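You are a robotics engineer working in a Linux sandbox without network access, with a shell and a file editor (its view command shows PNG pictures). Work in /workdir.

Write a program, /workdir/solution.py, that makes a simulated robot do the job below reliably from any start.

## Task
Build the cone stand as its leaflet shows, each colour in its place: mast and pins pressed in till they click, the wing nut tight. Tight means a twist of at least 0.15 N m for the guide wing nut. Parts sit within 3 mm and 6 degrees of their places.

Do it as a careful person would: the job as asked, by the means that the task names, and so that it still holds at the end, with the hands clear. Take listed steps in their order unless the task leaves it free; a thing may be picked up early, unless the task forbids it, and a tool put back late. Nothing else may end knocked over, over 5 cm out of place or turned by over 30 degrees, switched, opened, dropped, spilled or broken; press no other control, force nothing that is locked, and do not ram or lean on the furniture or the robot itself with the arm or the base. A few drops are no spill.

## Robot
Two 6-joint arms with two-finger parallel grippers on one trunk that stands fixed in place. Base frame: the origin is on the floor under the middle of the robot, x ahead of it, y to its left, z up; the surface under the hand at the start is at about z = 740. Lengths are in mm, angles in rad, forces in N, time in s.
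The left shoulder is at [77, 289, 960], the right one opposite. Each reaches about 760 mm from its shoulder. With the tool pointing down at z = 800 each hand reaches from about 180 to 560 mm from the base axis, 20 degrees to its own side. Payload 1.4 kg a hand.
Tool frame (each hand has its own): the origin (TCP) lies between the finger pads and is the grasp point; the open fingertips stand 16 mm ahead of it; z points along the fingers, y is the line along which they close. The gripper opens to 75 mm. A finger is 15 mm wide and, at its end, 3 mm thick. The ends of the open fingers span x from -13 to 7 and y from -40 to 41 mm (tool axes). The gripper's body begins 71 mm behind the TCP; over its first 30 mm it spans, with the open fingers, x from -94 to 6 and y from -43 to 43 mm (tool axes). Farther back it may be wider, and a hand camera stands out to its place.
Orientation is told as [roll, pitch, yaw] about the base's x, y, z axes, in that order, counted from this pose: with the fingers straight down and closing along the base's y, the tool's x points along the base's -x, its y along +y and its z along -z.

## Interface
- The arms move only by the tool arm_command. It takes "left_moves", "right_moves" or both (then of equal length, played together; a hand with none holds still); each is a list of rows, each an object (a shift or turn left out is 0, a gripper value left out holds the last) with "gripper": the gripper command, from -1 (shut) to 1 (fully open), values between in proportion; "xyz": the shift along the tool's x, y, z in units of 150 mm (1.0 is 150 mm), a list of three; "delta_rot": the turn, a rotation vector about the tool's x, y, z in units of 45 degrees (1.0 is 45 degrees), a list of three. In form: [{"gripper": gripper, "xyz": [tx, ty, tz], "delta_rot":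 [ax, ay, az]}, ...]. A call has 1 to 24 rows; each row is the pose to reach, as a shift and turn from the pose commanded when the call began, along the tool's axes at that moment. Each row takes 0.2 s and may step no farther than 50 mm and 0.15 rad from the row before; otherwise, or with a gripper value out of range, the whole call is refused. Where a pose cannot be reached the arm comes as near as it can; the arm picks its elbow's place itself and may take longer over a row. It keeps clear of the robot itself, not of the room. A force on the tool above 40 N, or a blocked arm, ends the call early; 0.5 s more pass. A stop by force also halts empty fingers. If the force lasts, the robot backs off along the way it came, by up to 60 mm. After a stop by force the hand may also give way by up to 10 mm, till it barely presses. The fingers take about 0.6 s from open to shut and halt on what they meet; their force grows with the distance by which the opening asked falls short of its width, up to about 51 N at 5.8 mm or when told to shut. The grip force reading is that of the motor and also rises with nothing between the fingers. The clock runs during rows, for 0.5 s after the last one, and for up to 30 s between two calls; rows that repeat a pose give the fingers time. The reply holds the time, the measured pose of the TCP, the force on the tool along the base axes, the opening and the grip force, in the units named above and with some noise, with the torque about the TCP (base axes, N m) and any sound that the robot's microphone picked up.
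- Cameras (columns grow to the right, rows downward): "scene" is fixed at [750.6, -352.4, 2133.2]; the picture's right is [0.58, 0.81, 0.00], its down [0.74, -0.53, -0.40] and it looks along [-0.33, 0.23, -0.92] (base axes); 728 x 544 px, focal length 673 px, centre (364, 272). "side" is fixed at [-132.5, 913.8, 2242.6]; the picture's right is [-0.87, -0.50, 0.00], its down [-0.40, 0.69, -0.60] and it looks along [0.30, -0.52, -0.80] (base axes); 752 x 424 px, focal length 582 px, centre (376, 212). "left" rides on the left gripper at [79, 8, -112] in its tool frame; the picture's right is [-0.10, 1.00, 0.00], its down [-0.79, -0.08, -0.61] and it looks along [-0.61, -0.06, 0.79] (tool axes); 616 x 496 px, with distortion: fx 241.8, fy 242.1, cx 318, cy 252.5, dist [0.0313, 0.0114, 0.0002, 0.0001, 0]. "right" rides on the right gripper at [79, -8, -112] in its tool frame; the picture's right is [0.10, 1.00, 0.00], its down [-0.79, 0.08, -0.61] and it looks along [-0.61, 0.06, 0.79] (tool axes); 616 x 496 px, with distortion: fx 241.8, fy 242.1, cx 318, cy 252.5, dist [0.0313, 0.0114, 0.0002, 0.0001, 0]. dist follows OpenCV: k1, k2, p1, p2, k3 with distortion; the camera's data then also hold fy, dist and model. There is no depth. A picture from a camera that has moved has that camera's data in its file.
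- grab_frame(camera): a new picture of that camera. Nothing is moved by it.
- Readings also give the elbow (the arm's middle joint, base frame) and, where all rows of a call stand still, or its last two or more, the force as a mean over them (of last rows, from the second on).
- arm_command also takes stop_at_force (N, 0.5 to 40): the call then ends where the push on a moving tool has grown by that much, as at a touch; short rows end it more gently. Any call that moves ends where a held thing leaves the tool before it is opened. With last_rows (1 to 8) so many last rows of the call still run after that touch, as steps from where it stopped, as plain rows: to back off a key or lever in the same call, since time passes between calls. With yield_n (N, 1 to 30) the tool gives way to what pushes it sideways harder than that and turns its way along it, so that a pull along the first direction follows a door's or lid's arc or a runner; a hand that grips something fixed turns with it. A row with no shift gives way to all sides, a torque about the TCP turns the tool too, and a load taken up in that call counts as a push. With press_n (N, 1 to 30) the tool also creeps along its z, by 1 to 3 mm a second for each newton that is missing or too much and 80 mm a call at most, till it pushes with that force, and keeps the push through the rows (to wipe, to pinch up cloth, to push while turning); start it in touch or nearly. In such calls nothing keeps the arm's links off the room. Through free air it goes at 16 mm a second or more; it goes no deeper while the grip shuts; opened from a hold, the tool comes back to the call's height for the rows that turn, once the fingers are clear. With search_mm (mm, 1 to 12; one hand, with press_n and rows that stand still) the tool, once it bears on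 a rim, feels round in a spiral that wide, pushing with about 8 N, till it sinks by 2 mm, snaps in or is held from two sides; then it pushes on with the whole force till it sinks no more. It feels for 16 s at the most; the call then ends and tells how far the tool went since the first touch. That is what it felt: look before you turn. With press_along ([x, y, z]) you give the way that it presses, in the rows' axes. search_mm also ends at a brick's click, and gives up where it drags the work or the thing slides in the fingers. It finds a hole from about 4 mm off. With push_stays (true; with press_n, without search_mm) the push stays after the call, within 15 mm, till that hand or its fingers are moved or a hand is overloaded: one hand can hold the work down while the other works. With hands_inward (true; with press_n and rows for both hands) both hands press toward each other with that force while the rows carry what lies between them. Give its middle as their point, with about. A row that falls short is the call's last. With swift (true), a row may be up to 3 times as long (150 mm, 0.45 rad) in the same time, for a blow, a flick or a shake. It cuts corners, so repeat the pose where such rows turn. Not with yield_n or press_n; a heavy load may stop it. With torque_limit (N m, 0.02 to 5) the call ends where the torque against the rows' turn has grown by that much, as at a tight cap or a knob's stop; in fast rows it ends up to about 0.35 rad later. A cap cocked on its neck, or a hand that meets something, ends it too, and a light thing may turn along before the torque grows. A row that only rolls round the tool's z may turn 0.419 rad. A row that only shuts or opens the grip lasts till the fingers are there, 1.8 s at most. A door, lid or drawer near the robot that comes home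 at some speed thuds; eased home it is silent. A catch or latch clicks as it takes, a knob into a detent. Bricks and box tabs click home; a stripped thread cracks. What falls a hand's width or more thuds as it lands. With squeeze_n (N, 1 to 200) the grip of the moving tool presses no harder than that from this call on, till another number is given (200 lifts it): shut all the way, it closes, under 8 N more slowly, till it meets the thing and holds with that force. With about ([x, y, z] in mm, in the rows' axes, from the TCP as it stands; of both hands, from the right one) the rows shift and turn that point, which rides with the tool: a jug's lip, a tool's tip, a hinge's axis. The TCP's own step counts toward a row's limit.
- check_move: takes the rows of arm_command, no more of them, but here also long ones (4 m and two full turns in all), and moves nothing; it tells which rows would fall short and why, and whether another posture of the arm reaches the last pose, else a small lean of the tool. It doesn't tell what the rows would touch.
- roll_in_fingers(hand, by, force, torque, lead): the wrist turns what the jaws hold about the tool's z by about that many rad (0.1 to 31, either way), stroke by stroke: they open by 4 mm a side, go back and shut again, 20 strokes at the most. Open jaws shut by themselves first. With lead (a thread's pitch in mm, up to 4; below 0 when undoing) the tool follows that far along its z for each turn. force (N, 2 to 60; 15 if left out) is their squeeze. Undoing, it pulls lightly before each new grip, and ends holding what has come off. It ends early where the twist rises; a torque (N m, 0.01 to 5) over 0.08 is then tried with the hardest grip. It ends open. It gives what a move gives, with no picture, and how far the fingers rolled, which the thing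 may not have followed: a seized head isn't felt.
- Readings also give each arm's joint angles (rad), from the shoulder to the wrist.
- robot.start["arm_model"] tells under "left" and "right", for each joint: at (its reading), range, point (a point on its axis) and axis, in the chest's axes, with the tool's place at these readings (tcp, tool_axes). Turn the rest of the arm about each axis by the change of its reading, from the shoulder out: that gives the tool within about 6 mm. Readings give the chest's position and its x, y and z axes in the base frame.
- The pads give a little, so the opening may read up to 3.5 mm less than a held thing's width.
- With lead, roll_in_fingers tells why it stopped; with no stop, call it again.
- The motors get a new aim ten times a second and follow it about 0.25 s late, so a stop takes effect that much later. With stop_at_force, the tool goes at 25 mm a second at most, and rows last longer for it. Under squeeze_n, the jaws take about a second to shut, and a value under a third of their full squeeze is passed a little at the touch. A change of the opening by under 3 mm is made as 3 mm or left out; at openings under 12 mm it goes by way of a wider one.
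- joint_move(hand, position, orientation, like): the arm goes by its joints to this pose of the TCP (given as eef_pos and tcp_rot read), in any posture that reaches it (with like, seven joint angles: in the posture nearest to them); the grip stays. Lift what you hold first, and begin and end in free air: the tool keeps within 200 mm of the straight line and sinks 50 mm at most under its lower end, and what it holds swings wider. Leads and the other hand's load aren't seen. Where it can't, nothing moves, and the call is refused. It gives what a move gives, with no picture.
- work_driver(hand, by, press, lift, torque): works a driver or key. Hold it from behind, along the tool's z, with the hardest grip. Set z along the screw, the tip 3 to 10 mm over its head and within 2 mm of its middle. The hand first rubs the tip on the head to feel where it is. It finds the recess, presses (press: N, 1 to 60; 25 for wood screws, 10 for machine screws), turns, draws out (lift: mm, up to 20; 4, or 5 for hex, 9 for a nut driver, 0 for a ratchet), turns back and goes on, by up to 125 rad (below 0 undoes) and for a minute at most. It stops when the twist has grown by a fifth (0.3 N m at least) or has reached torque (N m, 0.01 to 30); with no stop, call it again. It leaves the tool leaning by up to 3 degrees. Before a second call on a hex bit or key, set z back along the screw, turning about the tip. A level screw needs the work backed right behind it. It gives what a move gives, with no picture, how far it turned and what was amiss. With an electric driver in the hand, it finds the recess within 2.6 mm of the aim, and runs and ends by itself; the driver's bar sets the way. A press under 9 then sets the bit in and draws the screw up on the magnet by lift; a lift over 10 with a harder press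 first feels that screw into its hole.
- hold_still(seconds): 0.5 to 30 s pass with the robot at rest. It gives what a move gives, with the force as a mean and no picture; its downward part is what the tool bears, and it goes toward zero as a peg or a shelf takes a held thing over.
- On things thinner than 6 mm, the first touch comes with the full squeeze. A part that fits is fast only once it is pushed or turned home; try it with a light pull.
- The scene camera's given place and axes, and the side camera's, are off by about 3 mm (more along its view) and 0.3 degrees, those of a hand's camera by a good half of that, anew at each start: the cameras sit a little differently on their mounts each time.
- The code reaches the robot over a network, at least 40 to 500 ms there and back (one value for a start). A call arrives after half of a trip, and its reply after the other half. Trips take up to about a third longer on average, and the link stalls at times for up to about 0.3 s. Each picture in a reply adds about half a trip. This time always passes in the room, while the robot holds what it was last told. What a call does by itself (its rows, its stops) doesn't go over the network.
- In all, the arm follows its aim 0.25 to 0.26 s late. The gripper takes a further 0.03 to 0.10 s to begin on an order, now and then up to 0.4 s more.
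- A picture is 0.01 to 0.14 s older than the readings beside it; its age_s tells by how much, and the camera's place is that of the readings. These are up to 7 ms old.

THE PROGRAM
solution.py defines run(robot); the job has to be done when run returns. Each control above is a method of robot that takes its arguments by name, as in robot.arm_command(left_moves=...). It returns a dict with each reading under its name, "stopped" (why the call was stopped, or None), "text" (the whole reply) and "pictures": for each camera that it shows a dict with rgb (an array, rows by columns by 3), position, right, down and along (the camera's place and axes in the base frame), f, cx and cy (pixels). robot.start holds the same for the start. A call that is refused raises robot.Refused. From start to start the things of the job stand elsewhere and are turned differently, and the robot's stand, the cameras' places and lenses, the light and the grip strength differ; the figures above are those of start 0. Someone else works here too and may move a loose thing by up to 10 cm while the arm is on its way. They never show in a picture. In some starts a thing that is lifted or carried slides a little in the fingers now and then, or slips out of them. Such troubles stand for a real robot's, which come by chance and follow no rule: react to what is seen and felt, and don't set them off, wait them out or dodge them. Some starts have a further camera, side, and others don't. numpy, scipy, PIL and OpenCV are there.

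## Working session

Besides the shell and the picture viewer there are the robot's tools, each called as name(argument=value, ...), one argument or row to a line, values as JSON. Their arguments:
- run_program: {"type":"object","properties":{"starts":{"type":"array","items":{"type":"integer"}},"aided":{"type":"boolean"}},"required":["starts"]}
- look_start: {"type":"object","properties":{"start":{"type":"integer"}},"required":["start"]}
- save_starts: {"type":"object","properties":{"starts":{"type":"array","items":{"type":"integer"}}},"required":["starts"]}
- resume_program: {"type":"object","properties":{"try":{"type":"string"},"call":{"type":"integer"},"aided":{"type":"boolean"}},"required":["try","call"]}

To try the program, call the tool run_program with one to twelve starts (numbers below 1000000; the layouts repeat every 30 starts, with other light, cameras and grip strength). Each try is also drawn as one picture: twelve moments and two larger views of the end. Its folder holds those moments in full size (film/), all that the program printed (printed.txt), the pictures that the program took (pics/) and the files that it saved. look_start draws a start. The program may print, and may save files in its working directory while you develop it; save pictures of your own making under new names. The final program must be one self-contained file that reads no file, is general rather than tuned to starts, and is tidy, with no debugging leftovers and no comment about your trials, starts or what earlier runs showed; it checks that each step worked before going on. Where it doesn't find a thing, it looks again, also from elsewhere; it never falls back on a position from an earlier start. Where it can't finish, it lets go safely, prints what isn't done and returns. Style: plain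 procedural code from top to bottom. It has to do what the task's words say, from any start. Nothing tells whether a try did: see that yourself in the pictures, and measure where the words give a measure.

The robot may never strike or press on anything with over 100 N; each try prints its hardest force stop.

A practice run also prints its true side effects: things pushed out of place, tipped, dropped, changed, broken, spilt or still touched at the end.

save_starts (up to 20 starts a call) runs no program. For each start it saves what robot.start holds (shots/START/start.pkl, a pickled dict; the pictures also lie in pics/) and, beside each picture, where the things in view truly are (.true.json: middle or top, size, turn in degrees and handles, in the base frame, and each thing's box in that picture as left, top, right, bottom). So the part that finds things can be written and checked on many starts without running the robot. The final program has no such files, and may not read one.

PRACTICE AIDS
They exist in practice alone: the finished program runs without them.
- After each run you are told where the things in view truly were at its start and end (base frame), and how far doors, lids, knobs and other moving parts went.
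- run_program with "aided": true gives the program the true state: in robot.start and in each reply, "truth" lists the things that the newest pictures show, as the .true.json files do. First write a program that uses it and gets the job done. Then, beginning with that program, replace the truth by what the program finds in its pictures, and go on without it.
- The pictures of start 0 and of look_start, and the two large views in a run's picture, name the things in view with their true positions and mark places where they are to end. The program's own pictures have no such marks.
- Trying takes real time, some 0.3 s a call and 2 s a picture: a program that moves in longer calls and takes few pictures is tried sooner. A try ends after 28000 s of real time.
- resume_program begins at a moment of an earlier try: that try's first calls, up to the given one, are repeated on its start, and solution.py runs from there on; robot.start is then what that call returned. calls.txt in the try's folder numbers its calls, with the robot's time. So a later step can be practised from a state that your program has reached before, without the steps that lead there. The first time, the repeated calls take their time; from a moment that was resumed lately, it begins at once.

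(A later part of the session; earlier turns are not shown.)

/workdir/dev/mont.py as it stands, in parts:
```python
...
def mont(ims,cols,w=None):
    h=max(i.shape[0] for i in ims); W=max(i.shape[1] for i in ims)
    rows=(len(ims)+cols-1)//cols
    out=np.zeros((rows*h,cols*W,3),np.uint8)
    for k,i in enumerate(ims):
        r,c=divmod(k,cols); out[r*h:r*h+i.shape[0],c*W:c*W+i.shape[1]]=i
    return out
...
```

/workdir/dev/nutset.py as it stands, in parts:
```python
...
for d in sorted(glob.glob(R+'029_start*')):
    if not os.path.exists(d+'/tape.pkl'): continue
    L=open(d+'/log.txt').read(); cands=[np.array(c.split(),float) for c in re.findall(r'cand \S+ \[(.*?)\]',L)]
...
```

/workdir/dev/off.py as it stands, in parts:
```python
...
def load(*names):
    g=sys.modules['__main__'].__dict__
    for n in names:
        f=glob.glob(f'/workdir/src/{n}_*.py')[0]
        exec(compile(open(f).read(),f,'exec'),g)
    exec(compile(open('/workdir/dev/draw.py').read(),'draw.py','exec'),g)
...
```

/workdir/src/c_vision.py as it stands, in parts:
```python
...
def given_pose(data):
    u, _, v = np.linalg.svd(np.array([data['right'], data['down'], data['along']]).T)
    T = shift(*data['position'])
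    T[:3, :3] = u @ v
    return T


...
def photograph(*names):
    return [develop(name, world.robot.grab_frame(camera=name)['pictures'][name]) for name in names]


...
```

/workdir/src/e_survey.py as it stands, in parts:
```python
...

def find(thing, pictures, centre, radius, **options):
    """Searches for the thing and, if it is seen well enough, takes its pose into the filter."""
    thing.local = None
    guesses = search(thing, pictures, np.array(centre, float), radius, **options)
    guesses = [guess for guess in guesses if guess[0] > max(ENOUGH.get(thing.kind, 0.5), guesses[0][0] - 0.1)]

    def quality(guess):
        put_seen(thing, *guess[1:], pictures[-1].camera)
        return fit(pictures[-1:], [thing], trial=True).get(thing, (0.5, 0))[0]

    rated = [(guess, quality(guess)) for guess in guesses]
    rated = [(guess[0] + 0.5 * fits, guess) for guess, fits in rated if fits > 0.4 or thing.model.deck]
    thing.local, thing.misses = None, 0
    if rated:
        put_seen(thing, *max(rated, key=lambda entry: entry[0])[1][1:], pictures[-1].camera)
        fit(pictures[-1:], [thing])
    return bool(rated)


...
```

run_program(
  starts=[36,37,52,33,32,39],
)

```text
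start 36: the program ran to its end; ended at 1267 s after 708 calls; force stops 0; side effects: none; picture: runs/032_start36/film.png
truly, at the start (base frame, mm): stand base middle [573.0, 84.0, 762.0], turned -91.0 degrees; cone dish middle [381.0, 305.0, 748.0], turned 8.0 degrees; felt pad middle [465.0, -113.0, 760.0], turned -180.0 degrees; cone holder middle [735.0, -201.0, 765.0], turned 34.0 degrees; topstitch cone middle [521.0, 431.0, 798.0], turned 30.0 degrees; cone dish middle [493.0, 294.0, 748.0], turned -179.0 degrees; felt pad middle [465.0, -185.0, 760.0], turned -180.0 degrees; cone holder middle [479.0, -348.0, 765.0], turned -43.0 degrees; topstitch cone middle [637.0, 453.0, 798.0], turned -137.0 degrees; cone dish middle [617.0, 329.0, 748.0], turned 0.0 degrees; felt pad middle [465.0, -257.0, 760.0], turned -180.0 degrees; cone holder middle [552.0, -309.0, 769.0], turned 21.0 degrees; topstitch cone middle [395.0, 434.0, 798.0], turned 163.0 degrees; mast collar middle [406.0, -83.0, 755.0], turned -173.0 degrees; thread guide middle [418.0, 116.0, 758.0], turned -87.0 degrees; brass washer middle [385.0, -185.0, 758.0], turned -180.0 degrees
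truly, at the end (base frame, mm): stand base middle [573.0, 84.0, 762.0], turned -91.0 degrees; cone dish middle [545.0, 179.0, 776.0], turned -7.0 degrees; felt pad middle [543.0, 83.0, 774.0], turned 154.0 degrees; cone holder middle [735.0, -201.0, 765.0], turned 34.0 degrees; topstitch cone middle [521.0, 431.0, 798.0], turned 30.0 degrees; cone dish middle [543.0, 83.0, 776.0], turned 150.0 degrees; felt pad middle [529.0, 185.0, 797.0], turned -137.0 degrees; cone holder middle [479.0, -348.0, 765.0], turned -43.0 degrees; topstitch cone middle [637.0, 453.0, 798.0], turned -137.0 degrees; cone dish middle [542.0, -12.0, 776.0], turned -33.0 degrees; felt pad middle [471.0, -256.0, 760.0], turned -158.0 degrees; cone holder middle [553.0, -309.0, 769.0], turned 19.0 degrees; topstitch cone middle [395.0, 434.0, 798.0], turned 163.0 degrees; mast collar middle [618.0, 83.0, 792.0], turned -91.0 degrees; thread guide middle [418.0, 116.0, 758.0], turned -87.0 degrees; brass washer middle [388.0, -185.0, 758.0], turned -179.0 degrees
pin: the pin does not go into its place
pad: the pad was missed by the fingers
pad: the pad was missed by the fingers
pad: the pad was missed by the fingers
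pad: the pad was missed by the fingers
pad: the pad has left the fingers
pad: the pad was missed by the fingers
pad: the pad was missed by the fingers
pad: the pad was missed by the fingers
pad: the pad was missed by the fingers
pad: the pad was missed by the fingers
pad: the pad was missed by the fingers
pad: the pad was missed by the fingers
pad: the pad was missed by the fingers
Traceback (most recent call last):
  File "solution.py", line 2228, in dev_main
    body(spy)
    ~~~~^^^^^
  File "solution.py", line 2257, in body
    DEV.k=0; build()
             ~~~~~^^
  File "solution.py", line 2145, in build
    do(slip_on, kind, pin, 0, 0, height)
    ~~^^^^^^^^^^^^^^^^^^^^^^^^^^^^^^^^^^
  File "solution.py", line 2254, in do
    log('STEP',s[1]); r=_do(*s); world.done.append(r); checkpoint('done '+s[1]); return r
                        ~~~^^^^
  File "solution.py", line 2135, in do
    raise Trouble(f'the {kind} is not in its place')
<run_path>.Trouble: the pad is not in its place

start 37: the program ran to its end; ended at 1151 s after 786 calls; force stops 0; side effects: none; picture: runs/032_start37/film.png
truly, at the start (base frame, mm): stand base middle [487.0, -45.0, 762.0], turned -90.0 degrees; cone dish middle [282.0, 133.0, 748.0], turned 123.0 degrees; felt pad middle [371.0, -244.0, 760.0], turned -179.0 degrees; cone holder middle [226.0, -347.0, 765.0], turned -165.0 degrees; topstitch cone middle [342.0, 296.0, 798.0], turned -138.0 degrees; cone dish middle [408.0, 172.0, 748.0], turned 172.0 degrees; felt pad middle [372.0, -316.0, 760.0], turned -179.0 degrees; cone holder middle [326.0, -464.0, 765.0], turned -103.0 degrees; topstitch cone middle [458.0, 304.0, 798.0], turned -31.0 degrees; cone dish middle [539.0, 197.0, 748.0],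 turned -175.0 degrees; felt pad middle [372.0, -388.0, 760.0], turned -179.0 degrees; cone holder middle [464.0, -467.0, 765.0], turned -144.0 degrees; topstitch cone middle [251.0, 320.0, 798.0], turned 88.0 degrees; mast collar middle [253.0, -249.0, 755.0], turned -44.0 degrees; thread guide middle [335.0, -81.0, 758.0], turned -95.0 degrees; brass washer middle [292.0, -317.0, 758.0], turned -179.0 degrees
truly, at the end (base frame, mm): stand base middle [487.0, -45.0, 762.0], turned -90.0 degrees; cone dish middle [458.0, -44.0, 776.0], turned 95.0 degrees; felt pad middle [448.0, -44.0, 798.0], turned 109.0 degrees; cone holder middle [226.0, -347.0, 765.0], turned -165.0 degrees; topstitch cone middle [342.0, 296.0, 798.0], turned -138.0 degrees; cone dish middle [457.0, 50.0, 776.0], turned 161.0 degrees; felt pad middle [373.0, -317.0, 760.0], turned 171.0 degrees; cone holder middle [326.0, -464.0, 765.0], turned -103.0 degrees; topstitch cone middle [458.0, 304.0, 798.0], turned -31.0 degrees; cone dish middle [457.0, -140.0, 776.0], turned 157.0 degrees; felt pad middle [449.0, 44.0, 798.0], turned -79.0 degrees; cone holder middle [464.0, -467.0, 765.0], turned -144.0 degrees; topstitch cone middle [251.0, 320.0, 798.0], turned 88.0 degrees; mast collar middle [532.0, -46.0, 792.0], turned 89.0 degrees; thread guide middle [335.0, -81.0, 758.0], turned -95.0 degrees; brass washer middle [292.0, -316.0, 758.0], turned -179.0 degrees
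pin: the pin does not go into its place
pin: the pin does not go into its place
pad: the pad was missed by the fingers
pad: the pad was missed by the fingers
pad: the pad was missed by the fingers
pad: the pad was missed by the fingers
pad: the pad was missed by the fingers
pad: the pad was missed by the fingers
pad: the pad was missed by the fingers
pad: the pad was missed by the fingers
Traceback (most recent call last):
  File "solution.py", line 2228, in dev_main
    body(spy)
    ~~~~^^^^^
  File "solution.py", line 2257, in body
    DEV.k=0; build()
             ~~~~~^^
  File "solution.py", line 2145, in build
    do(slip_on, kind, pin, 0, 0, height)
    ~~^^^^^^^^^^^^^^^^^^^^^^^^^^^^^^^^^^
  File "solution.py", line 2254, in do
    log('STEP',s[1]); r=_do(*s); world.done.append(r); checkpoint('done '+s[1]); return r
                        ~~~^^^^
  File "solution.py", line 2135, in do
    raise Trouble(f'the {kind} is not in its place')
<run_path>.Trouble: the pad is not in its place

start 52: the program ran to its end; ended at 225 s after 86 calls; force stops 0; side effects: none; picture: runs/032_start52/film.png
truly, at the start (base frame, mm): stand base middle [588.0, -38.0, 762.0], turned -93.0 degrees; cone dish middle [375.0, 137.0, 748.0], turned 130.0 degrees; felt pad middle [465.0, -263.0, 760.0], turned 180.0 degrees; cone holder middle [552.0, -263.0, 773.0], turned 180.0 degrees; topstitch cone middle [486.0, 296.0, 798.0], turned -64.0 degrees; cone dish middle [498.0, 179.0, 748.0], turned -179.0 degrees; felt pad middle [465.0, -335.0, 760.0], turned 180.0 degrees; cone holder middle [323.0, -351.0, 769.0], turned 165.0 degrees; topstitch cone middle [716.0, 320.0, 798.0], turned -58.0 degrees; cone dish middle [608.0, 192.0, 748.0],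 turned -90.0 degrees; felt pad middle [465.0, -407.0, 760.0], turned 180.0 degrees; cone holder middle [734.0, -416.0, 765.0], turned 149.0 degrees; topstitch cone middle [381.0, 280.0, 798.0], turned 115.0 degrees; mast collar middle [567.0, -489.0, 747.0], turned -131.0 degrees; thread guide middle [432.0, -76.0, 758.0], turned -94.0 degrees; brass washer middle [385.0, -335.0, 758.0], turned 180.0 degrees
truly, at the end (base frame, mm): stand base middle [588.0, -38.0, 762.0], turned -93.0 degrees; cone dish middle [375.0, 137.0, 748.0], turned 130.0 degrees; felt pad middle [465.0, -263.0, 760.0], turned 180.0 degrees; cone holder middle [552.0, -263.0, 773.0], turned 180.0 degrees; topstitch cone middle [486.0, 296.0, 798.0], turned -64.0 degrees; cone dish middle [498.0, 179.0, 748.0], turned -179.0 degrees; felt pad middle [465.0, -335.0, 760.0], turned 180.0 degrees; cone holder middle [323.0, -351.0, 769.0], turned 165.0 degrees; topstitch cone middle [716.0, 320.0, 798.0], turned -58.0 degrees; cone dish middle [608.0, 192.0, 748.0], turned -90.0 degrees; felt pad middle [465.0, -407.0, 760.0], turned 180.0 degrees; cone holder middle [734.0, -416.0, 765.0], turned 149.0 degrees; topstitch cone middle [381.0, 280.0, 798.0], turned 115.0 degrees; mast collar middle [567.0, -489.0, 747.0], turned -131.0 degrees; thread guide middle [432.0, -76.0, 758.0], turned -94.0 degrees; brass washer middle [385.0, -335.0, 758.0], turned 180.0 degrees
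mast: the mast has moved
mast: the mast has moved
mast: the mast has moved
mast: the mast has moved
mast: the mast has moved
mast: the mast has moved
mast: the mast is not where it was
Traceback (most recent call last):
  File "solution.py", line 2228, in dev_main
    body(spy)
    ~~~~^^^^^
  File "solution.py", line 2257, in body
    DEV.k=0; build()
             ~~~~~^^
  File "solution.py", line 2140, in build
    mast = do(press_in, 'mast', base, 75, 0, 11)
  File "solution.py", line 2254, in do
    log('STEP',s[1]); r=_do(*s); world.done.append(r); checkpoint('done '+s[1]); return r
                        ~~~^^^^
  File "solution.py", line 2135, in do
    raise Trouble(f'the {kind} is not in its place')
<run_path>.Trouble: the mast is not in its place

start 33: the program ran to its end; ended at 1949 s after 1512 calls; force stops 0; side effects: cs holder0 is still touched; picture: runs/032_start33/film.png
truly, at the start (base frame, mm): stand base middle [429.0, -93.0, 762.0], turned -93.0 degrees; cone dish middle [218.0, 126.0, 748.0], turned -180.0 degrees; felt pad middle [315.0, -313.0, 760.0], turned 180.0 degrees; cone holder middle [179.0, -462.0, 770.0], turned 10.0 degrees; topstitch cone middle [405.0, 239.0, 798.0], turned -74.0 degrees; cone dish middle [328.0, 125.0, 748.0], turned -168.0 degrees; felt pad middle [315.0, -385.0, 760.0], turned 180.0 degrees; cone holder middle [290.0, -237.0, 765.0], turned -116.0 degrees; topstitch cone middle [586.0, 243.0, 798.0], turned 143.0 degrees; cone dish middle [449.0, 134.0, 748.0], turned -172.0 degrees; felt pad middle [315.0, -457.0, 760.0], turned 180.0 degrees; cone holder middle [391.0, -481.0, 773.0], turned -79.0 degrees; topstitch cone middle [281.0, 239.0, 798.0], turned 165.0 degrees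; mast collar middle [629.0, -419.0, 747.0], turned -117.0 degrees; thread guide middle [279.0, -81.0, 758.0], turned -91.0 degrees; brass washer middle [235.0, -385.0, 758.0], turned 180.0 degrees
truly, at the end (base frame, mm): stand base middle [430.0, -93.0, 762.0], turned -93.0 degrees; cone dish middle [395.0, -186.0, 776.0], turned 86.0 degrees; felt pad middle [379.0, -197.0, 796.0], turned -107.0 degrees; cone holder middle [401.0, -190.0, 880.0], turned -40.0 degrees; topstitch cone middle [405.0, 239.0, 798.0], turned -74.0 degrees; cone dish middle [400.0, -91.0, 776.0], turned 156.0 degrees; felt pad middle [401.0, -88.0, 787.0], turned -68.0 degrees; cone holder middle [400.0, -92.0, 815.0], turned -101.0 degrees; topstitch cone middle [586.0, 243.0, 798.0], turned 143.0 degrees; cone dish middle [405.0, 4.0, 776.0], turned 178.0 degrees; felt pad middle [405.0, 4.0, 774.0], turned -93.0 degrees; cone holder middle [404.0, 4.0, 809.0], turned -11.0 degrees; topstitch cone middle [281.0, 239.0, 798.0], turned 165.0 degrees; mast collar middle [474.0, -96.0, 792.0], turned 176.0 degrees; thread guide middle [279.0, -81.0, 758.0], turned -91.0 degrees; brass washer middle [234.0, -385.0, 758.0], turned -180.0 degrees
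pad: the pad was missed by the fingers
pad: the pad was missed by the fingers
pad: the pad was missed by the fingers
pad: the pad was missed by the fingers
pad: the pad was missed by the fingers
pad: the pad was missed by the fingers
holder: the holder is not where it was
holder: the holder is not where it was
holder: the holder does not go into its place
holder: the holder does not go into its place
holder: the holder does not go into its place
holder: the holder does not go into its place
holder: the holder does not go into its place
Traceback (most recent call last):
  File "solution.py", line 2228, in dev_main
    body(spy)
    ~~~~^^^^^
  File "solution.py", line 2257, in body
    DEV.k=0; build()
             ~~~~~^^
  File "solution.py", line 2145, in build
    do(slip_on, kind, pin, 0, 0, height)
    ~~^^^^^^^^^^^^^^^^^^^^^^^^^^^^^^^^^^
  File "solution.py", line 2254, in do
    log('STEP',s[1]); r=_do(*s); world.done.append(r); checkpoint('done '+s[1]); return r
                        ~~~^^^^
  File "solution.py", line 2135, in do
    raise Trouble(f'the {kind} is not in its place')
<run_path>.Trouble: the holder is not in its place

start 32: the program ran to its end; ended at 2827 s after 2214 calls; force stops 0; side effects: cs holder0 is still touched; picture: runs/032_start32/film.png
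truly, at the start (base frame, mm): stand base middle [528.0, -34.0, 762.0], turned -87.0 degrees; cone dish middle [320.0, 174.0, 748.0], turned -103.0 degrees; felt pad middle [415.0, -263.0, 760.0], turned 180.0 degrees; cone holder middle [271.0, -319.0, 765.0], turned -61.0 degrees; topstitch cone middle [457.0, 334.0, 798.0], turned -179.0 degrees; cone dish middle [442.0, 200.0, 748.0], turned -178.0 degrees; felt pad middle [415.0, -335.0, 760.0], turned 180.0 degrees; cone holder middle [692.0, -429.0, 765.0], turned -110.0 degrees; topstitch cone middle [682.0, 193.0, 798.0], turned 68.0 degrees; cone dish middle [549.0, 246.0, 748.0], turned 90.0 degrees; felt pad middle [415.0, -407.0, 760.0], turned 180.0 degrees; cone holder middle [487.0, -251.0, 773.0], turned 163.0 degrees; topstitch cone middle [332.0, 312.0, 798.0], turned -168.0 degrees; mast collar middle [306.0, -181.0, 747.0], turned 66.0 degrees; thread guide middle [370.0, -33.0, 758.0], turned -94.0 degrees; brass washer middle [335.0, -335.0, 758.0], turned 180.0 degrees
truly, at the end (base frame, mm): stand base middle [528.0, -34.0, 762.0], turned -87.0 degrees; cone dish middle [498.0, -35.0, 776.0], turned -134.0 degrees; felt pad middle [499.0, -35.0, 774.0], turned 161.0 degrees; cone holder middle [496.0, -133.0, 868.0], turned 26.0 degrees; topstitch cone middle [457.0, 334.0, 798.0], turned -179.0 degrees; cone dish middle [493.0, 59.0, 776.0], turned 170.0 degrees; felt pad middle [480.0, -133.0, 794.0], turned -138.0 degrees; cone holder middle [498.0, -35.0, 809.0], turned -75.0 degrees; topstitch cone middle [682.0, 193.0, 798.0], turned 68.0 degrees; cone dish middle [501.0, -131.0, 776.0], turned 24.0 degrees; felt pad middle [493.0, 59.0, 774.0], turned -129.0 degrees; cone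 holder middle [494.0, 60.0, 809.0], turned -154.0 degrees; topstitch cone middle [332.0, 312.0, 798.0], turned -168.0 degrees; mast collar middle [572.0, -33.0, 792.0], turned -176.0 degrees; thread guide middle [370.0, -33.0, 758.0], turned -94.0 degrees; cone pin middle [493.0, 59.0, 796.0], turned -148.0 degrees
pin: the pin does not go into its place
pin: the pin does not go into its place
pin: the pin does not go into its place
pad: the pad was missed by the fingers
pad: the pad was missed by the fingers
pad: the pad was missed by the fingers
pad: the pad was missed by the fingers
pad: the pad was missed by the fingers
pad: the pad was missed by the fingers
pad: the pad was missed by the fingers
holder: the holder does not go into its place
holder: the holder does not go into its place
holder: the holder does not go into its place
holder: the holder does not go into its place
holder: the holder does not go into its place
holder: the holder does not go into its place
holder: the holder does not go into its place
Traceback (most recent call last):
  File "solution.py", line 2228, in dev_main
    body(spy)
    ~~~~^^^^^
  File "solution.py", line 2257, in body
    DEV.k=0; build()
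             ~~~~~^^
  File "solution.py", line 2145, in build
    do(slip_on, kind, pin, 0, 0, height)
    ~~^^^^^^^^^^^^^^^^^^^^^^^^^^^^^^^^^^
  File "solution.py", line 2254, in do
    log('STEP',s[1]); r=_do(*s); world.done.append(r); checkpoint('done '+s[1]); return r
                        ~~~^^^^
  File "solution.py", line 2135, in do
    raise Trouble(f'the {kind} is not in its place')
<run_path>.Trouble: the holder is not in its place

start 39: the program ran to its end; ended at 2326 s after 1314 calls; force stops 0; side effects: none; picture: runs/032_start39/film.png
truly, at the start (base frame, mm): stand base middle [489.0, 21.0, 762.0], turned -89.0 degrees; cone dish middle [281.0, 222.0, 748.0], turned -71.0 degrees; felt pad middle [365.0, -213.0, 760.0], turned -180.0 degrees; cone holder middle [433.0, -266.0, 773.0], turned 4.0 degrees; topstitch cone middle [427.0, 369.0, 798.0], turned 20.0 degrees; cone dish middle [402.0, 245.0, 748.0], turned -176.0 degrees; felt pad middle [365.0, -285.0, 760.0], turned -180.0 degrees; cone holder middle [639.0, -295.0, 765.0], turned -51.0 degrees; topstitch cone middle [622.0, 358.0, 798.0], turned -36.0 degrees; cone dish middle [517.0, 250.0, 748.0], turned 169.0 degrees; felt pad middle [365.0, -357.0, 760.0], turned -180.0 degrees; cone holder middle [505.0, -421.0, 765.0], turned -14.0 degrees; topstitch cone middle [274.0, 337.0, 798.0], turned -129.0 degrees; mast collar middle [310.0, -173.0, 752.0], turned 179.0 degrees; thread guide middle [344.0, -1.0, 754.0], turned 96.0 degrees; brass washer middle [285.0, -285.0, 758.0], turned -180.0 degrees
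truly, at the end (base frame, mm): stand base middle [489.0, 21.0, 762.0], turned -89.0 degrees; cone dish middle [460.0, -74.0, 776.0], turned -103.0 degrees; felt pad middle [457.0, 117.0, 774.0], turned -118.0 degrees; cone holder middle [458.0, 116.0, 809.0], turned 40.0 degrees; topstitch cone middle [459.0, 116.0, 835.0], turned -11.0 degrees; cone dish middle [458.0, 116.0, 776.0], turned 155.0 degrees; felt pad middle [460.0, 21.0, 774.0], turned 130.0 degrees; cone holder middle [460.0, -74.0, 809.0], turned -12.0 degrees; topstitch cone middle [459.0, 21.0, 834.0], turned -71.0 degrees; cone dish middle [459.0, 21.0, 776.0], turned 139.0 degrees; felt pad middle [460.0, -74.0, 774.0], turned -117.0 degrees; cone holder middle [459.0, 21.0, 809.0], turned 58.0 degrees; topstitch cone middle [458.0, -73.0, 835.0], turned 180.0 degrees; mast collar middle [534.0, 22.0, 792.0], turned 91.0 degrees; thread guide middle [498.0, 21.0, 970.0], turned -89.0 degrees; brass washer middle [534.0, 22.0, 981.0], turned -111.0 degrees
collar: the collar is not where it was
pin: the pin does not go into its place
pad: the pad was missed by the fingers
pad: the pad has left the fingers
pad: the pad was missed by the fingers
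pad: the pad was missed by the fingers
pad: the pad was missed by the fingers
pad: the pad was missed by the fingers
pad: the pad was missed by the fingers
pad: the pad has left the fingers
pad: the pad has left the fingers
pad: the pad was missed by the fingers
pad: the pad was missed by the fingers
```

```bash
cd /workdir; sed -n '/STEP nut/,$p' runs/032_start39/log.txt | grep -v "  fit\|      off" | cut -c1-230 | tail -62
```

```text
[1265]     l 16  t 2237.4 [403.7, 475.6, 1110.0] F [3.0, 0.6, 1.3] M [0.03, -0.08, 0.04] w 26.0 0.0
[1266]     l 16  t 2241.3 [103.2, 552.3, 1136.5] F [2.5, 1.9, 2.5] M [0.06, -0.01, 0.07] w 26.0 0.1
[1267]     r 11  t 2244.2 [99.9, -570.2, 1152.9] F [0.8, -0.6, -0.7] M [-0.12, 0.03, 0.04] w 55.2 0.1
[1269]     r 16  t 2252.0 [260.7, -347.2, 804.4] F [-1.5, -1.4, 0.5] M [0.02, 0.0, 0.02] w 55.2 0.0
[1271]     r 19  t 2260.1 [329.2, -359.1, 1150.0] F [1.1, -1.1, -2.3] M [0.0, -0.13, -0.02] w 55.2 0.2
[1272]     r 18  t 2264.4 [243.1, -251.9, 801.5] F [0.1, -0.9, 1.9] M [-0.06, 0.03, -0.06] w 55.2 0.0
[1273]   home nut 0.58 gain 0.19 [ 0.32 -0.23  0.73 -7.13 -0.93 -7.39]
[1273] PLAN nut right 15 2.2 [ 237.4 -288.6  763.3] [-158.2  -26.8 -109.3]
[1274]     r 17  t 2269.2 [216.8, -264.2, 800.3] F [-0.5, -3.0, 1.4] M [-0.01, 0.07, 0.04] w 46.8 0.0
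[1275]     r 5  t 2271.0 [225.5, -254.2, 798.8] F [-0.8, -4.1, 2.2] M [0.04, 0.09, 0.01] w 46.8 0.1
[1276] moved [ 0.1 -0.  -0. ] [-0.1  0.2 -0.7] [0.22 0.47 0.2  1.32 0.68 1.15]
[1277]     r 4  t 2272.9 [231.0, -269.5, 778.3] F [-0.7, 1.7, 2.4] M [0.0, 0.04, -0.05] w 46.8 0.2
[1278] moved [ 0.2 -0.1 -0.1] [-0.1  0.2 -0.9] [0.19 0.44 0.17 1.24 0.55 1.08]
[1279]     r 3  t 2274.7 [230.5, -277.5, 768.4] F [-1.6, -0.5, 2.2] M [0.03, -0.01, -0.03] w 46.8 0.0
[1280]     r 2  t 2276.0 [230.7, -278.3, 766.1] F [-0.4, 0.3, 3.2] M [0.1, 0.09, -0.08] w 46.8 0.2
[1281]     r 2  t 2277.1 [231.8, -278.9, 766.4] F [-1.3, 2.8, 3.5] M [0.01, 0.08, -0.09] w 46.8 0.1
[1281] off [0.2 0.1 0.9] [-0.3  0.2 -0.6]
[1282]     r 1 {'squeeze_n': 30} t 2278.7 [232.4, -279.1, 765.3] F [-0.9, 0.7, 1.1] M [-0.03, 0.01, -0.03] w 34.4 27.2
[1283]     r 5  t 2280.4 [232.0, -280.0, 782.0] F [-1.2, 0.4, -2.7] M [0.03, -0.02, -0.04] w 34.4 27.9
[1284]   home nut 0.43 gain 0.36 [ 3.12 -0.51  1.78 -0.22  2.8   1.05]
[1284] in hand [-0.6 -0.3  7.5] [-0.3  1.5  0.6] [0.28 1.73 0.24 2.35 0.79 1.02]
[1285]     r 19  t 2286.3 [297.0, -219.8, 1016.9] F [-1.5, -1.2, -5.1] M [-0.07, -0.04, 0.04] w 34.4 27.5
[1286]     r 18  t 2290.6 [513.0, 19.5, 1040.2] F [-5.0, -2.5, -1.2] M [-0.02, 0.1, -0.03] w 34.4 27.4
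[1287] in hand [-0.3 -0.3  7.2] [-0.3  1.3  0.5] [0.22 1.54 0.19 1.94 0.61 1.01]
[1287] rel [-1.6 -2.6 23.1] [-0.2 -0.2  0.1] [0.26 1.56 0.26 1.94 0.61 1.03]
[1288]     r 3  t 2292.4 [518.3, 19.6, 1038.2] F [0.0, 1.2, 1.9] M [-0.07, 0.04, -0.04] w 34.4 27.1
[1289]     r 3  t 2293.8 [519.3, 15.5, 1033.0] F [0.2, 0.0, 2.5] M [-0.04, 0.02, 0.06] w 34.4 26.7
[1290]     r 2  t 2294.8 [515.8, 19.1, 1031.4] F [-1.1, -1.8, -0.5] M [0.05, -0.04, -0.05] w 34.4 27.2
[1291] in hand [-0.  -0.3  6.9] [-0.2  0.5  0.3] [0.2  1.42 0.19 1.71 0.53 1.  ]
[1291] rel [ 1.3 -0.7 14.8] [ 0.5 -0.3 -0.3] [0.23 1.43 0.26 1.71 0.53 1.02]
[1292]     r 2  t 2296.4 [513.9, 22.1, 1027.7] F [-4.3, -3.5, -1.7] M [0.01, -0.13, -0.02] w 34.4 27.3
[1293]     r 2  t 2297.5 [516.9, 18.8, 1027.3] F [-4.3, -1.6, -2.2] M [0.05, -0.02, 0.0] w 34.4 27.5
[1293] CHECKPOINT above nut cpu 197 wall 4228
[1294]     l 13  t 2301.0 [403.7, 450.1, 1089.6] F [0.4, 1.4, 2.3] M [-0.01, 0.05, 0.06] w 26.0 0.2
[1295]     l 13  t 2304.4 [468.5, 93.2, 1020.0] F [0.1, 0.5, 0.5] M [0.0, 0.09, 0.04] w 26.0 0.1
[1296] in hand [-0.3 -0.3  7.4] [-0.3 -0.2  0.3] [0.21 0.57 0.27 1.55 0.55 0.99]
[1297]     r 2  t 2306.1 [517.6, 17.8, 1027.5] F [-4.3, -3.0, -1.8] M [0.05, -0.07, -0.02] w 34.4 27.6
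[1298]     r 2  t 2307.3 [517.7, 17.9, 1028.3] F [-4.5, -2.0, -2.1] M [0.05, -0.08, -0.02] w 34.4 27.2
[1299]     r 2  t 2308.5 [516.9, 20.2, 1029.8] F [1.1, 1.7, 0.3] M [-0.03, 0.02, 0.03] w 34.4 27.3
[1300]     r 2  t 2309.6 [516.6, 21.5, 1030.5] F [4.6, 3.0, 1.3] M [-0.05, 0.03, 0.04] w 34.4 27.3
[1300] watch rel [-0.5  1.5 12.7] [0.1 0.  0.1] [0.47 0.59 0.56 1.55 0.56 1.01]
[1300] CHECKPOINT aimed cpu 197 wall 4259
[1301]     r 3  t 2310.9 [516.6, 18.6, 1024.7] F [4.1, 2.2, 0.4] M [-0.01, -0.02, 0.04] w 34.4 27.4
[1301]    sink [ 0.44 -0.1   6.45] [ 0.1 -0.1 -0.2]
[1302]     r 3  t 2312.3 [517.8, 18.1, 1023.9] F [0.7, 1.5, 4.0] M [-0.03, 0.05, -0.02] w 34.4 27.0
[1303]     r 5  t 2314.0 [517.1, 18.3, 1022.8] F [0.2, 0.4, 3.8] M [0.04, -0.04, -0.01] w 34.4 27.3
[1303]    sink [0.06 0.56 4.96] [0.6 0.1 0.2]
[1303] sunk rel [0.1 0.6 5. ] [0.6 0.1 0.2] [0.53 0.62 0.65 1.55 0.56 1.01]
[1303] CHECKPOINT sunk cpu 197 wall 4317
[1304]     r 5  t 2315.7 [511.0, 24.9, 1022.1] F [-4.1, -4.0, 0.9] M [0.06, -0.13, 0.06] w 34.4 27.1
[1304] turned rel [-0.6 -0.3  4.1] [  0.8   0.2 -19.3] [0.6  0.65 0.76 1.56 0.56 1.01]
[1305]     r 5  t 2317.5 [509.4, 30.8, 1021.6] F [-4.4, -5.6, 1.2] M [0.05, -0.08, 0.07] w 34.4 27.6
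[1305] turned rel [-0.3 -0.4  4. ] [  0.6   0.2 -39.5] [0.59 0.68 0.74 1.56 0.56 1.01]
[1306]     r 5  t 2318.4 [509.3, 31.3, 1021.6] F [-3.6, -4.6, 0.7] M [-0.01, -0.1, 0.09] w 34.4 27.3
[1306] turned rel [-0.4 -0.5  4.1] [  0.4   0.2 -41.1] [0.59 0.68 0.74 1.56 0.56 1.01]
[1307]     r 3  t 2319.7 [509.3, 31.3, 1021.6] F [-1.8, -3.4, 3.0] M [0.04, -0.08, 0.04] w 34.4 27.1
[1307] CHECKPOINT turned cpu 198 wall 4390
[1310]     r 3  t 2321.8 [509.3, 31.3, 1021.6] F [-2.4, -3.5, 2.6] M [-0.03, -0.06, 0.07] w 34.4 27.0
[1311]     r 1  t 2323.2 [503.9, 26.9, 1005.3] F [-0.5, -0.5, 2.3] M [0.04, -0.05, -0.02] w 42.4 0.0
[1312]     r 7  t 2325.3 [461.2, 25.1, 996.3] F [3.1, 4.5, 1.2] M [0.03, 0.01, 0.08] w 42.4 0.1
[1314] CHECKPOINT done nut cpu 198 wall 4433
[1314] CHECKPOINT end cpu 198 wall 4433
```

View /workdir/runs/032_start39/film.png

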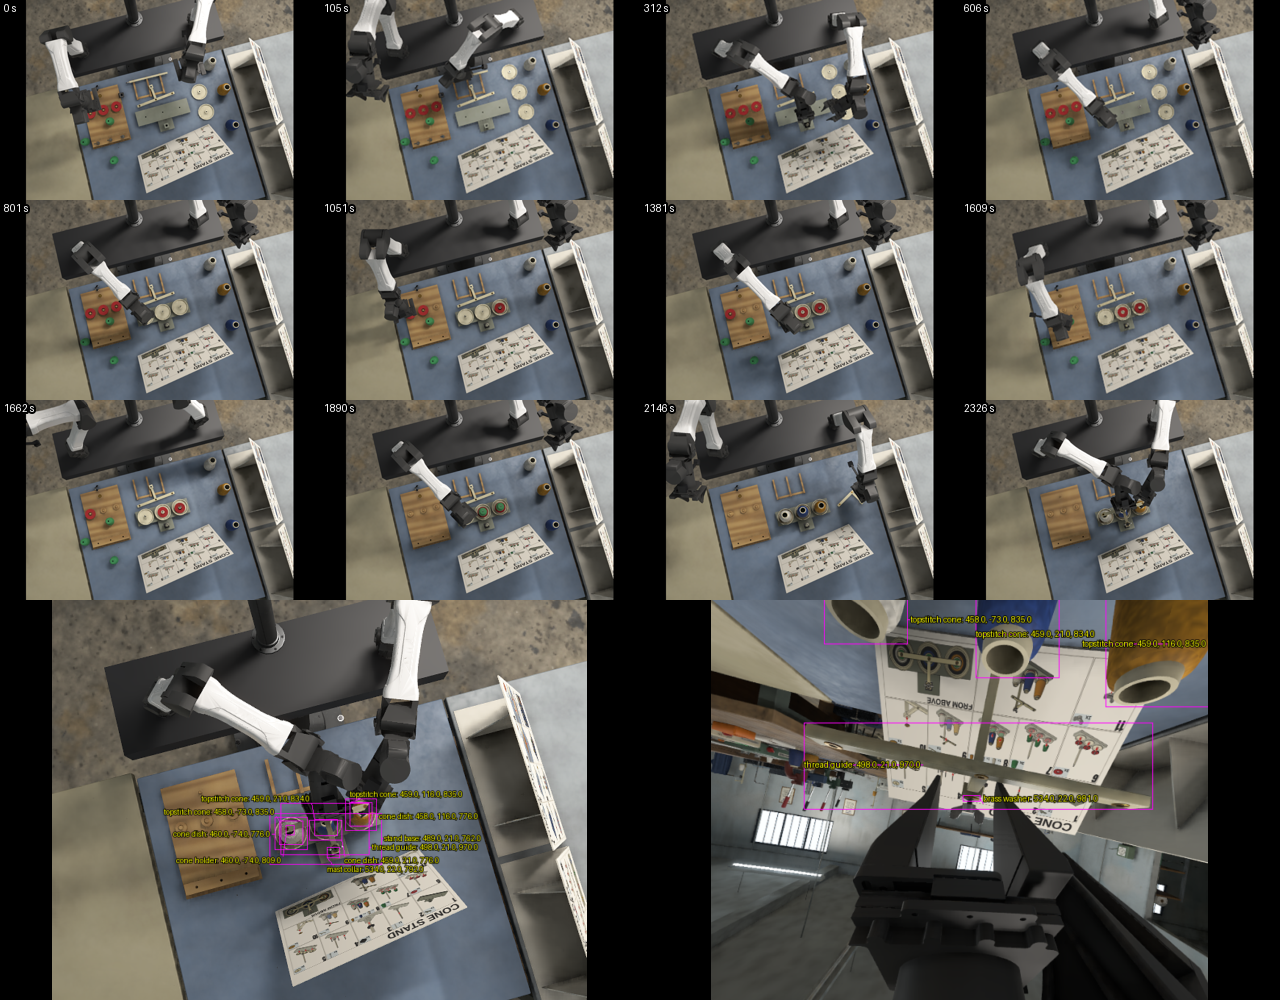

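```bash
cd /workdir && for s in 36 37 52 33 32 39; do r=runs/032_start$s; echo $s $(tail -1 $r/log.txt) $(stat -c %y $r/ck_00[12]*.bin | head -1 | cut -c12-19) $(stat -c %y $r/log.txt | cut -c12-19); done; grep "CHECKPOINT done" runs/032_start39/log.txt | cut -c1-60 | tr '\n' ';'; echo; grep -E "ENDS|PLAN|moved|TROUBLE|fit.*mast" runs/032_start52/log.txt | cut -c1-200 | head -24; grep -h ENDS runs/032_start3*/log.txt | cut -c1-120
```

```text
36 [708] CHECKPOINT end cpu 82 wall 2225 08:46:32 09:21:44
37 [786] CHECKPOINT end cpu 77 wall 2205 08:46:34 09:21:28
52 [86] CHECKPOINT end cpu 36 wall 331 08:46:16 08:49:49
33 [1512] CHECKPOINT end cpu 113 wall 5560 08:46:16 10:16:59
32 [2214] CHECKPOINT end cpu 134 wall 9819 08:46:02 11:27:57
39 [1314] CHECKPOINT end cpu 198 wall 4433 08:46:22 09:58:11
[64] CHECKPOINT done mast cpu 27 wall 270;[180] CHECKPOINT done collar cpu 36 wall 650;[241] CHECKPOINT done pin cpu 40 wall 858;[270] CHECKPOINT done pin cpu 43 wall 962;[421] CHECKPOINT done pin cpu 47 wall 1445;[451] CHECKPOINT done dish cpu 50 wall 1530;[480] CHECKPOINT done dish cpu 53 wall 1626;[517] CHECKPOINT done dish cpu 55 wall 1719;[596] CHECKPOINT done pad cpu 63 wall 1895;[703] CHECKPOINT done pad cpu 75 wall 2091;[945] CHECKPOINT done pad cpu 152 wall 3036;[986] CHECKPOINT done holder cpu 157 wall 3174;[1017] CHECKPOINT done holder cpu 159 wall 3261;[1049] CHECKPOINT done holder cpu 162 wall 3353;[1084] CHECKPOINT done gold cpu 164 wall 3455;[1120] CHECKPOINT done blue cpu 166 wall 3552;[1155] CHECKPOINT done white cpu 169 wall 3669;[1230] CHECKPOINT done guide cpu 184 wall 3926;[1263] CHECKPOINT done washer cpu 186 wall 4087;[1314] CHECKPOINT done nut cpu 198 wall 4433;
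[4]   fit scene mast:0.75/175
[7]   fit left mast:0.45/75
[21]   fit right mast:0.53/137
[24]   fit left mast:0.47/73
[24] ENDS 0.2 [(np.float64(0.24), np.int64(-61)), (np.float64(0.34), np.int64(-46))]
[24] PLAN mast left 42 1.5 [345.  -85.2 764.3] [179.9  -0.1  86.1]
[27]   fit left mast:0.88/108
[27] ENDS 0.31 [(np.float64(0.53), np.int64(53))]
[27] moved [-53.3  -0.4  -0. ] [-0.  0.  0.] [0.47 0.69 1.3  0.18 0.25 0.22]
[27] TROUBLE the mast has moved
[28]   fit scene mast:0.48/59
[30]   fit left mast:0.72/48 hold:0.21/4
[34]   fit right mast:0.17/66 hold:0.00/11 pin:0.55/109
[34] ENDS 0.25 [(np.float64(0.31), np.int64(-50)), (np.float64(0.17), np.int64(-51))]
[34] PLAN mast left 53 2.1 [ 342.3 -104.5  764.2] [171.9  -0.1  86.1]
[38]   fit left mast:0.86/103
[38] ENDS 0.22 [(np.float64(0.57), np.int64(55))]
[38] moved [-52.4   0.1   0. ] [ 0.  -0.   0.1] [0.5  0.64 1.25 0.17 0.25 0.2 ]
[38] TROUBLE the mast has moved
[39]   fit scene mast:0.48/34 pad:0.18/9
[41]   fit left mast:0.68/117
[45]   fit right mast:0.12/64 hold:0.03/11
[45] ENDS 0.18 [(np.float64(0.39), np.int64(-54)), (np.float64(0.19), np.int64(55))]
[45] PLAN mast left 42 2.2 [344.4 -88.3 764.3] [179.9  -0.1  86.1]
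[26] ENDS 0.34 [(np.float64(0.37), np.int64(1)), (np.float64(0.18), np.int64(-1))]
[30] ENDS 0.6 [(np.float64(0.6), np.int64(0))]
[28] ENDS 0.4 [(np.float64(0.4), np.int64(0)), (np.float64(0.21), np.int64(0))]
[32] ENDS 0.43 [(np.float64(0.46), np.int64(1))]
[26] ENDS 0.14 [(np.float64(0.31), np.int64(42)), (np.float64(0.41), np.int64(-45))]
[29] ENDS 0.44 [(np.float64(0.47), np.int64(1))]
[26] ENDS 0.08 [(np.float64(0.31), np.int64(24)), (np.float64(0.14), np.int64(-24))]
[30] ENDS 0.54 [(np.float64(0.54), np.int64(0))]
[27] ENDS 0.45 [(np.float64(0.45), np.int64(0)), (np.float64(0.31), np.int64(-62))]
[32] ENDS 0.49 [(np.float64(0.49), np.int64(0))]
```

```bash
cd /workdir && for s in 39 37; do sed -n '/STEP pad/,/STEP holder/p' runs/032_start$s/log.txt | grep -E "squeeze|PLAN|\] off|TROUBLE|CONFIRM|in hand" | sed -E 's/t [0-9.]+ \[[^]]*\] F//; s/M \[[^]]*\]//' | cut -c1-130 | head -42; done
```

```text
[518] PLAN pad left 13 1.1 [ 362.2 -210.   773.2] [-179.6   35.2  120.4]
[529] off [ 2.2 -0.1 -0.4] [-0.   0.4  0. ]
[530]     l 1 {'squeeze_n': 8}  [-1.2, 1.8, 0.5]  w 48.0 3.3
[532] TROUBLE the pad was missed by the fingers
[539] PLAN pad left 14 1.3 [ 361.3 -212.1  773.1] [-179.5   41.3  135.2]
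[547] off [ 0.6  0.8 -1. ] [-0.  -0.2  0.1]
[548]     l 1 {'squeeze_n': 8}  [-2.2, 3.0, 1.5]  w 50.8 3.5
[549] TROUBLE the pad has left the fingers
[556] PLAN pad left 13 1.3 [ 365.4 -210.6  773.6] [179.7  36.3  99.5]
[565] off [-1.   0.6 -0.1] [-0.   0.2  0.1]
[566]     l 1 {'squeeze_n': 8}  [-7.8, 10.9, 1.3]  w 50.0 11.1
[568] in hand [-2.2  0.   2.3] [-0.5  3.3 -2.1] [1.31 0.29 0.51 0.65 1.12 1.23]
[570] in hand [-2.3 -0.2  2.7] [-0.2  3.4 -2.4] [1.11 0.23 0.44 0.49 0.83 1.22]
[572] in hand [-2.4 -0.2  2.8] [-0.   3.5 -2.7] [1.01 0.21 0.41 0.42 0.72 1.21]
[592] CONFIRM pad 0.51/125 -0.28 [1.2 0.9 5.7] [ 0.8  1.4 -0.5] [0.46 0.51 0.45 0.86 0.81 1.75]
[594] CONFIRM pad 0.12/138 0.43 [ 0.8 -0.3  6.2] [-0.9 -0.4  0.5] [0.7  0.7  4.66 1.75 1.75 1.75]
[596] CONFIRM pad 0.34/127 0.29 [-0.9  0.3  4. ] [-0.9  2.   0.5] [0.36 0.64 0.63 1.09 1.04 1.75]
[597] PLAN pad right 11 1.0 [ 361.6 -287.1  774.1] [-179.3   25.2 -179.4]
[605] off [ 0.9 -0.2 -0.1] [-0.   0.2 -0. ]
[606]     r 1 {'squeeze_n': 8}  [-2.5, 0.3, 1.8]  w 46.4 3.7
[608] TROUBLE the pad was missed by the fingers
[614] PLAN pad right 11 1.1 [ 362.3 -358.5  773.9] [-179.7   25.1  165.4]
[621] off [ 0.3 -0.3  0.1] [0.1 0.  0.1]
[622]     r 1 {'squeeze_n': 8}  [-4.9, -0.8, 2.5]  w 48.8 8.7
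[624] TROUBLE the pad was missed by the fingers
[629] PLAN pad right 13 1.2 [ 360.2 -285.6  773.1] [-179.6   35.5  161.7]
[635] off [ 0.3 -0.3 -0.4] [ 0.   0.1 -0.1]
[636]     r 1 {'squeeze_n': 8}  [-2.5, -1.8, 0.3]  w 48.8 4.1
[638] TROUBLE the pad was missed by the fingers
[644] PLAN pad right 11 1.3 [ 361.7 -361.2  774.1] [-179.9   24.7 -170.9]
[650] off [-0.5 -0.4 -0.1] [ 0.2 -0.  -0.1]
[651]     r 1 {'squeeze_n': 8}  [-1.4, 1.3, 0.4]  w 47.2 13.8
[653] TROUBLE the pad was missed by the fingers
[658] PLAN pad right 15 1.5 [ 362.8 -365.3  772.4] [ 179.9   44.5 -140.3]
[665] off [0.1 1.3 0.6] [-0.3  0.3 -0.2]
[666]     r 1 {'squeeze_n': 8}  [-0.9, -0.7, 2.1]  w 47.2 3.9
[668] TROUBLE the pad was missed by the fingers
[673] PLAN pad right 14 1.6 [ 363.  -293.   772.6] [-179.3   39.9 -124.5]
[680] off [0.8 0.6 0.2] [-0.3  0.   0.2]
[681]     r 1 {'squeeze_n': 8}  [-1.3, 0.5, 1.7]  w 50.0 3.4
[683] in hand [ 0.3 -0.  -0.7] [-0.1  0.2  0.2] [0.5  0.24 0.22 0.53 0.57 0.84]
[686] in hand [ 0.3  0.  -0.6] [-0.1  0.5  0.2] [0.53 0.19 0.22 0.43 0.56 0.84]
[568] PLAN pad right 11 0.9 [ 374.2 -390.7  774. ] [-179.5   24.8  166. ]
[576] off [-1.1 -0.2  0.4] [-0.  -0.1 -0. ]
[577]     r 1 {'squeeze_n': 8}  [-0.1, 0.1, 1.7]  w 49.6 3.3
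[579] in hand [-0.6  0.   7. ] [-0.2 -2.4 -0.6] [0.99 0.22 0.75 0.68 1.03 1.37]
[582] in hand [-1.2  0.1  8.3] [-0.1 -2.8 -0.8] [0.84 0.19 0.66 0.56 0.8  1.36]
[585] in hand [-1.7  0.3  9.3] [-0.  -3.2 -1.1] [0.76 0.18 0.61 0.49 0.7  1.36]
[599] in hand [-4.6  0.5  9.6] [0.5 3.7 1.6] [2.16 0.33 1.93 0.9  3.1  1.77]
[614] CONFIRM pad 0.43/133 0.42 [-0.4  0.1 10.7] [ 3.9 -2.5  0.5] [0.49 0.49 0.71 1.19 1.18 1.75]
[618] CONFIRM pad 0.10/133 -0.35 [ 0.7 -0.   1.7] [-0.3  1.   0.8] [0.7  0.7  4.66 1.75 1.75 1.75]
[620] CONFIRM pad 0.34/130 0.32 [ 0.5 -0.5  8.6] [ 1.9 -0.2 -1.6] [0.66 0.3  0.59 0.93 1.1  1.75]
[621] PLAN pad right 11 1.1 [ 372.3 -319.5  774.1] [-179.5   24.7 -179. ]
[628] off [ 0.6  0.  -0.1] [-0.   0.1  0.1]
[629]     r 1 {'squeeze_n': 8}  [-3.2, 0.6, 1.9]  w 45.6 9.0
[631] TROUBLE the pad was missed by the fingers
[636] PLAN pad right 11 1.3 [ 370.5 -247.8  774.2] [-179.7   24.9 -164.1]
[643] off [-1.   0.3  0.1] [-0.1 -0.1  0.1]
[644]     r 1 {'squeeze_n': 8}  [-1.3, 0.8, 0.3]  w 50.7 3.2
[646] in hand [-2.8  0.   7.8] [-0.6 -1.4 -0.6] [1.09 0.24 0.78 0.7  1.08 1.38]
[648] in hand [-3.2  0.1  8.4] [-0.1 -1.7 -1.2] [0.93 0.2  0.68 0.56 0.83 1.36]
[650] in hand [-3.5  0.1  8.9] [-0.  -1.9 -1.5] [0.84 0.18 0.63 0.48 0.73 1.36]
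[686] CONFIRM pad 0.39/134 0.29 [-0.5 -0.  13.4] [-0.7 -1.4  0.3] [0.63 0.3  0.75 1.18 1.25 1.75]
[688] CONFIRM pad 0.39/139 0.28 [ 0.1 -0.5 11.5] [-0.6 -4.4  0.2] [0.62 0.31 0.68 1.09 1.14 1.75]
[690] CONFIRM pad 0.39/129 0.12 [ 0.2 -0.2  9.2] [-1.4 -1.6  0.9] [0.65 0.32 0.62 1.06 1.19 1.75]
[691] PLAN pad right 11 0.9 [ 372.4 -319.   774.3] [ 180.    24.9 -179.1]
[697] off [-0.6 -0.1 -0.2] [-0.1  0.1  0. ]
[698]     r 1 {'squeeze_n': 8}  [-2.7, 1.2, 2.3]  w 45.9 7.2
[700] TROUBLE the pad was missed by the fingers
[705] PLAN pad right 11 1.1 [ 372.4 -320.6  774.4] [-179.7   24.7 -155.9]
[712] off [0.4 0.4 0.3] [-0.1  0.1 -0. ]
[713]     r 1 {'squeeze_n': 8}  [-0.6, -0.7, 1.3]  w 48.3 4.1
[715] TROUBLE the pad was missed by the fingers
[720] PLAN pad right 11 1.0 [ 371.1 -319.1  774.1] [-179.8   25.1 -179.2]
[726] off [ 0.5  0.2 -0.5] [-0.1  0.1 -0.3]
[727]     r 1 {'squeeze_n': 8}  [-1.9, 0.0, 0.4]  w 45.6 12.6
[729] TROUBLE the pad was missed by the fingers
[734] PLAN pad right 11 1.1 [ 372.1 -318.3  774.5] [-179.7   24.9  178.4]
[740] off [-1.2 -0.   0.1] [ 0.  -0.3  0. ]
[741]     r 1 {'squeeze_n': 8}  [-1.4, 0.4, 2.0]  w 45.6 11.2
[743] TROUBLE the pad was missed by the fingers
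[748] PLAN pad right 10 1.6 [ 374.4 -318.5  775. ] [-179.8   19.8 -178.7]
[754] off [ 0.1 -0.   0.5] [ 0.1 -0.1  0.1]
[755]     r 1 {'squeeze_n': 8}  [-1.9, 0.3, 1.5]  w 46.2 4.1
```

```bash
cd /workdir && cat dev/mont.py; r=runs/032_start37; ls $r | grep -E "^o0(57[0-9]|58[0-9]|599|614|618|620|646|686|688)"; python3 dev/mont.py /tmp/m.png 4 0.42 $r/o0575_right.jpg $r/o0579_right.jpg $r/o0585_right.jpg $r/o0599_left.jpg $r/o0614_right.jpg $r/o0618_*.jpg $r/o0620_*.jpg $r/o0686_right.jpg
```

```text
import cv2,numpy as np,sys
def mont(ims,cols,w=None):
    h=max(i.shape[0] for i in ims); W=max(i.shape[1] for i in ims)
    rows=(len(ims)+cols-1)//cols
    out=np.zeros((rows*h,cols*W,3),np.uint8)
    for k,i in enumerate(ims):
        r,c=divmod(k,cols); out[r*h:r*h+i.shape[0],c*W:c*W+i.shape[1]]=i
    return out
if __name__=='__main__':
    out=sys.argv[1]; cols=int(sys.argv[2]); sc=float(sys.argv[3])
    ims=[]
    for f in sys.argv[4:]:
        i=cv2.imread(f); i=cv2.resize(i,None,fx=sc,fy=sc,interpolation=cv2.INTER_AREA if sc<1 else cv2.INTER_CUBIC)
        cv2.putText(i,f[-32:],(3,14),0,0.45,(0,255,255),1); ims.append(i)
    cv2.imwrite(out,mont(ims,cols))
o0572_right.jpg
o0574_right.jpg
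o0579_right.jpg
o0582_right.jpg
o0585_right.jpg
o0599_left.jpg
o0614_right.jpg
o0618_left.jpg
o0620_left.jpg
o0646_right.jpg
o0686_right.jpg
o0688_right.jpg[ WARN:0@0.020] global loadsave.cpp:275 findDecoder imread_('runs/032_start37/o0575_right.jpg'): can't open/read file: check file path/integrity
Traceback (most recent call last):
  File "/workdir/dev/mont.py", line 13, in <module>
    i=cv2.imread(f); i=cv2.resize(i,None,fx=sc,fy=sc,interpolation=cv2.INTER_AREA if sc<1 else cv2.INTER_CUBIC)
                       ~~~~~~~~~~^^^^^^^^^^^^^^^^^^^^^^^^^^^^^^^^^^^^^^^^^^^^^^^^^^^^^^^^^^^^^^^^^^^^^^^^^^^^^^
cv2.error: OpenCV(4.12.0) /io/opencv/modules/imgproc/src/resize.cpp:4208: error: (-215:Assertion failed) !ssize.empty() in function 'resize'
```

```bash
cd /workdir && cat > dev/crop.py <<'EOF'
"""crop.py run out cols size scale n[:x,y,z] ... : raw pictures of these calls, cropped round a base-frame point (default: the TCP), upright"""
import sys,pickle,cv2,numpy as np
sys.path.insert(0,'/workdir/dev'); from mont import mont
run,out,cols,size,sc=sys.argv[1],sys.argv[2],int(sys.argv[3]),int(sys.argv[4]),float(sys.argv[5])
start,saved,tape=pickle.load(open(run+'/tape.pkl','rb')); first=saved[0] if saved else 0; ims=[]; P=None
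for a in sys.argv[6:]:
    n,*p=a.split(':'); n=int(n)
    if p: P=np.array(p[0].split(','),float) if p[0] else None
    while tape[n-1-first][0]!='grab_frame': n+=1
    (name,d),=tape[n-1-first][2]['pictures'].items(); im=cv2.imdecode(d['rgb'],1)[...,::-1]
    if P is None: c=(d['cx'],d['cy']+5)
    else:
        v=np.array([d['right'],d['down'],d['along']])@(P-d['position']); c=(d['cx']+d['f']*v[0]/v[2],d['cy']+d['f']*v[1]/v[2])
    im=cv2.getRectSubPix(np.ascontiguousarray(im),(size,size),(float(c[0]),float(c[1])))
    if d['down'][2]>0: im=im[::-1,::-1]
    im=cv2.resize(im,None,fx=sc,fy=sc,interpolation=cv2.INTER_CUBIC); cv2.putText(im,f'{n} {name}',(3,14),0,0.5,(0,255,255),1); ims.append(im)
cv2.imwrite(out,mont(ims,cols))
EOF
python3 dev/crop.py runs/032_start37 /tmp/m.png 5 170 1.7 572 574 579 585 599:457,50,846 614:457,50,785 618 620 646: 688:457,-44,785
```

```text
(no output)
```

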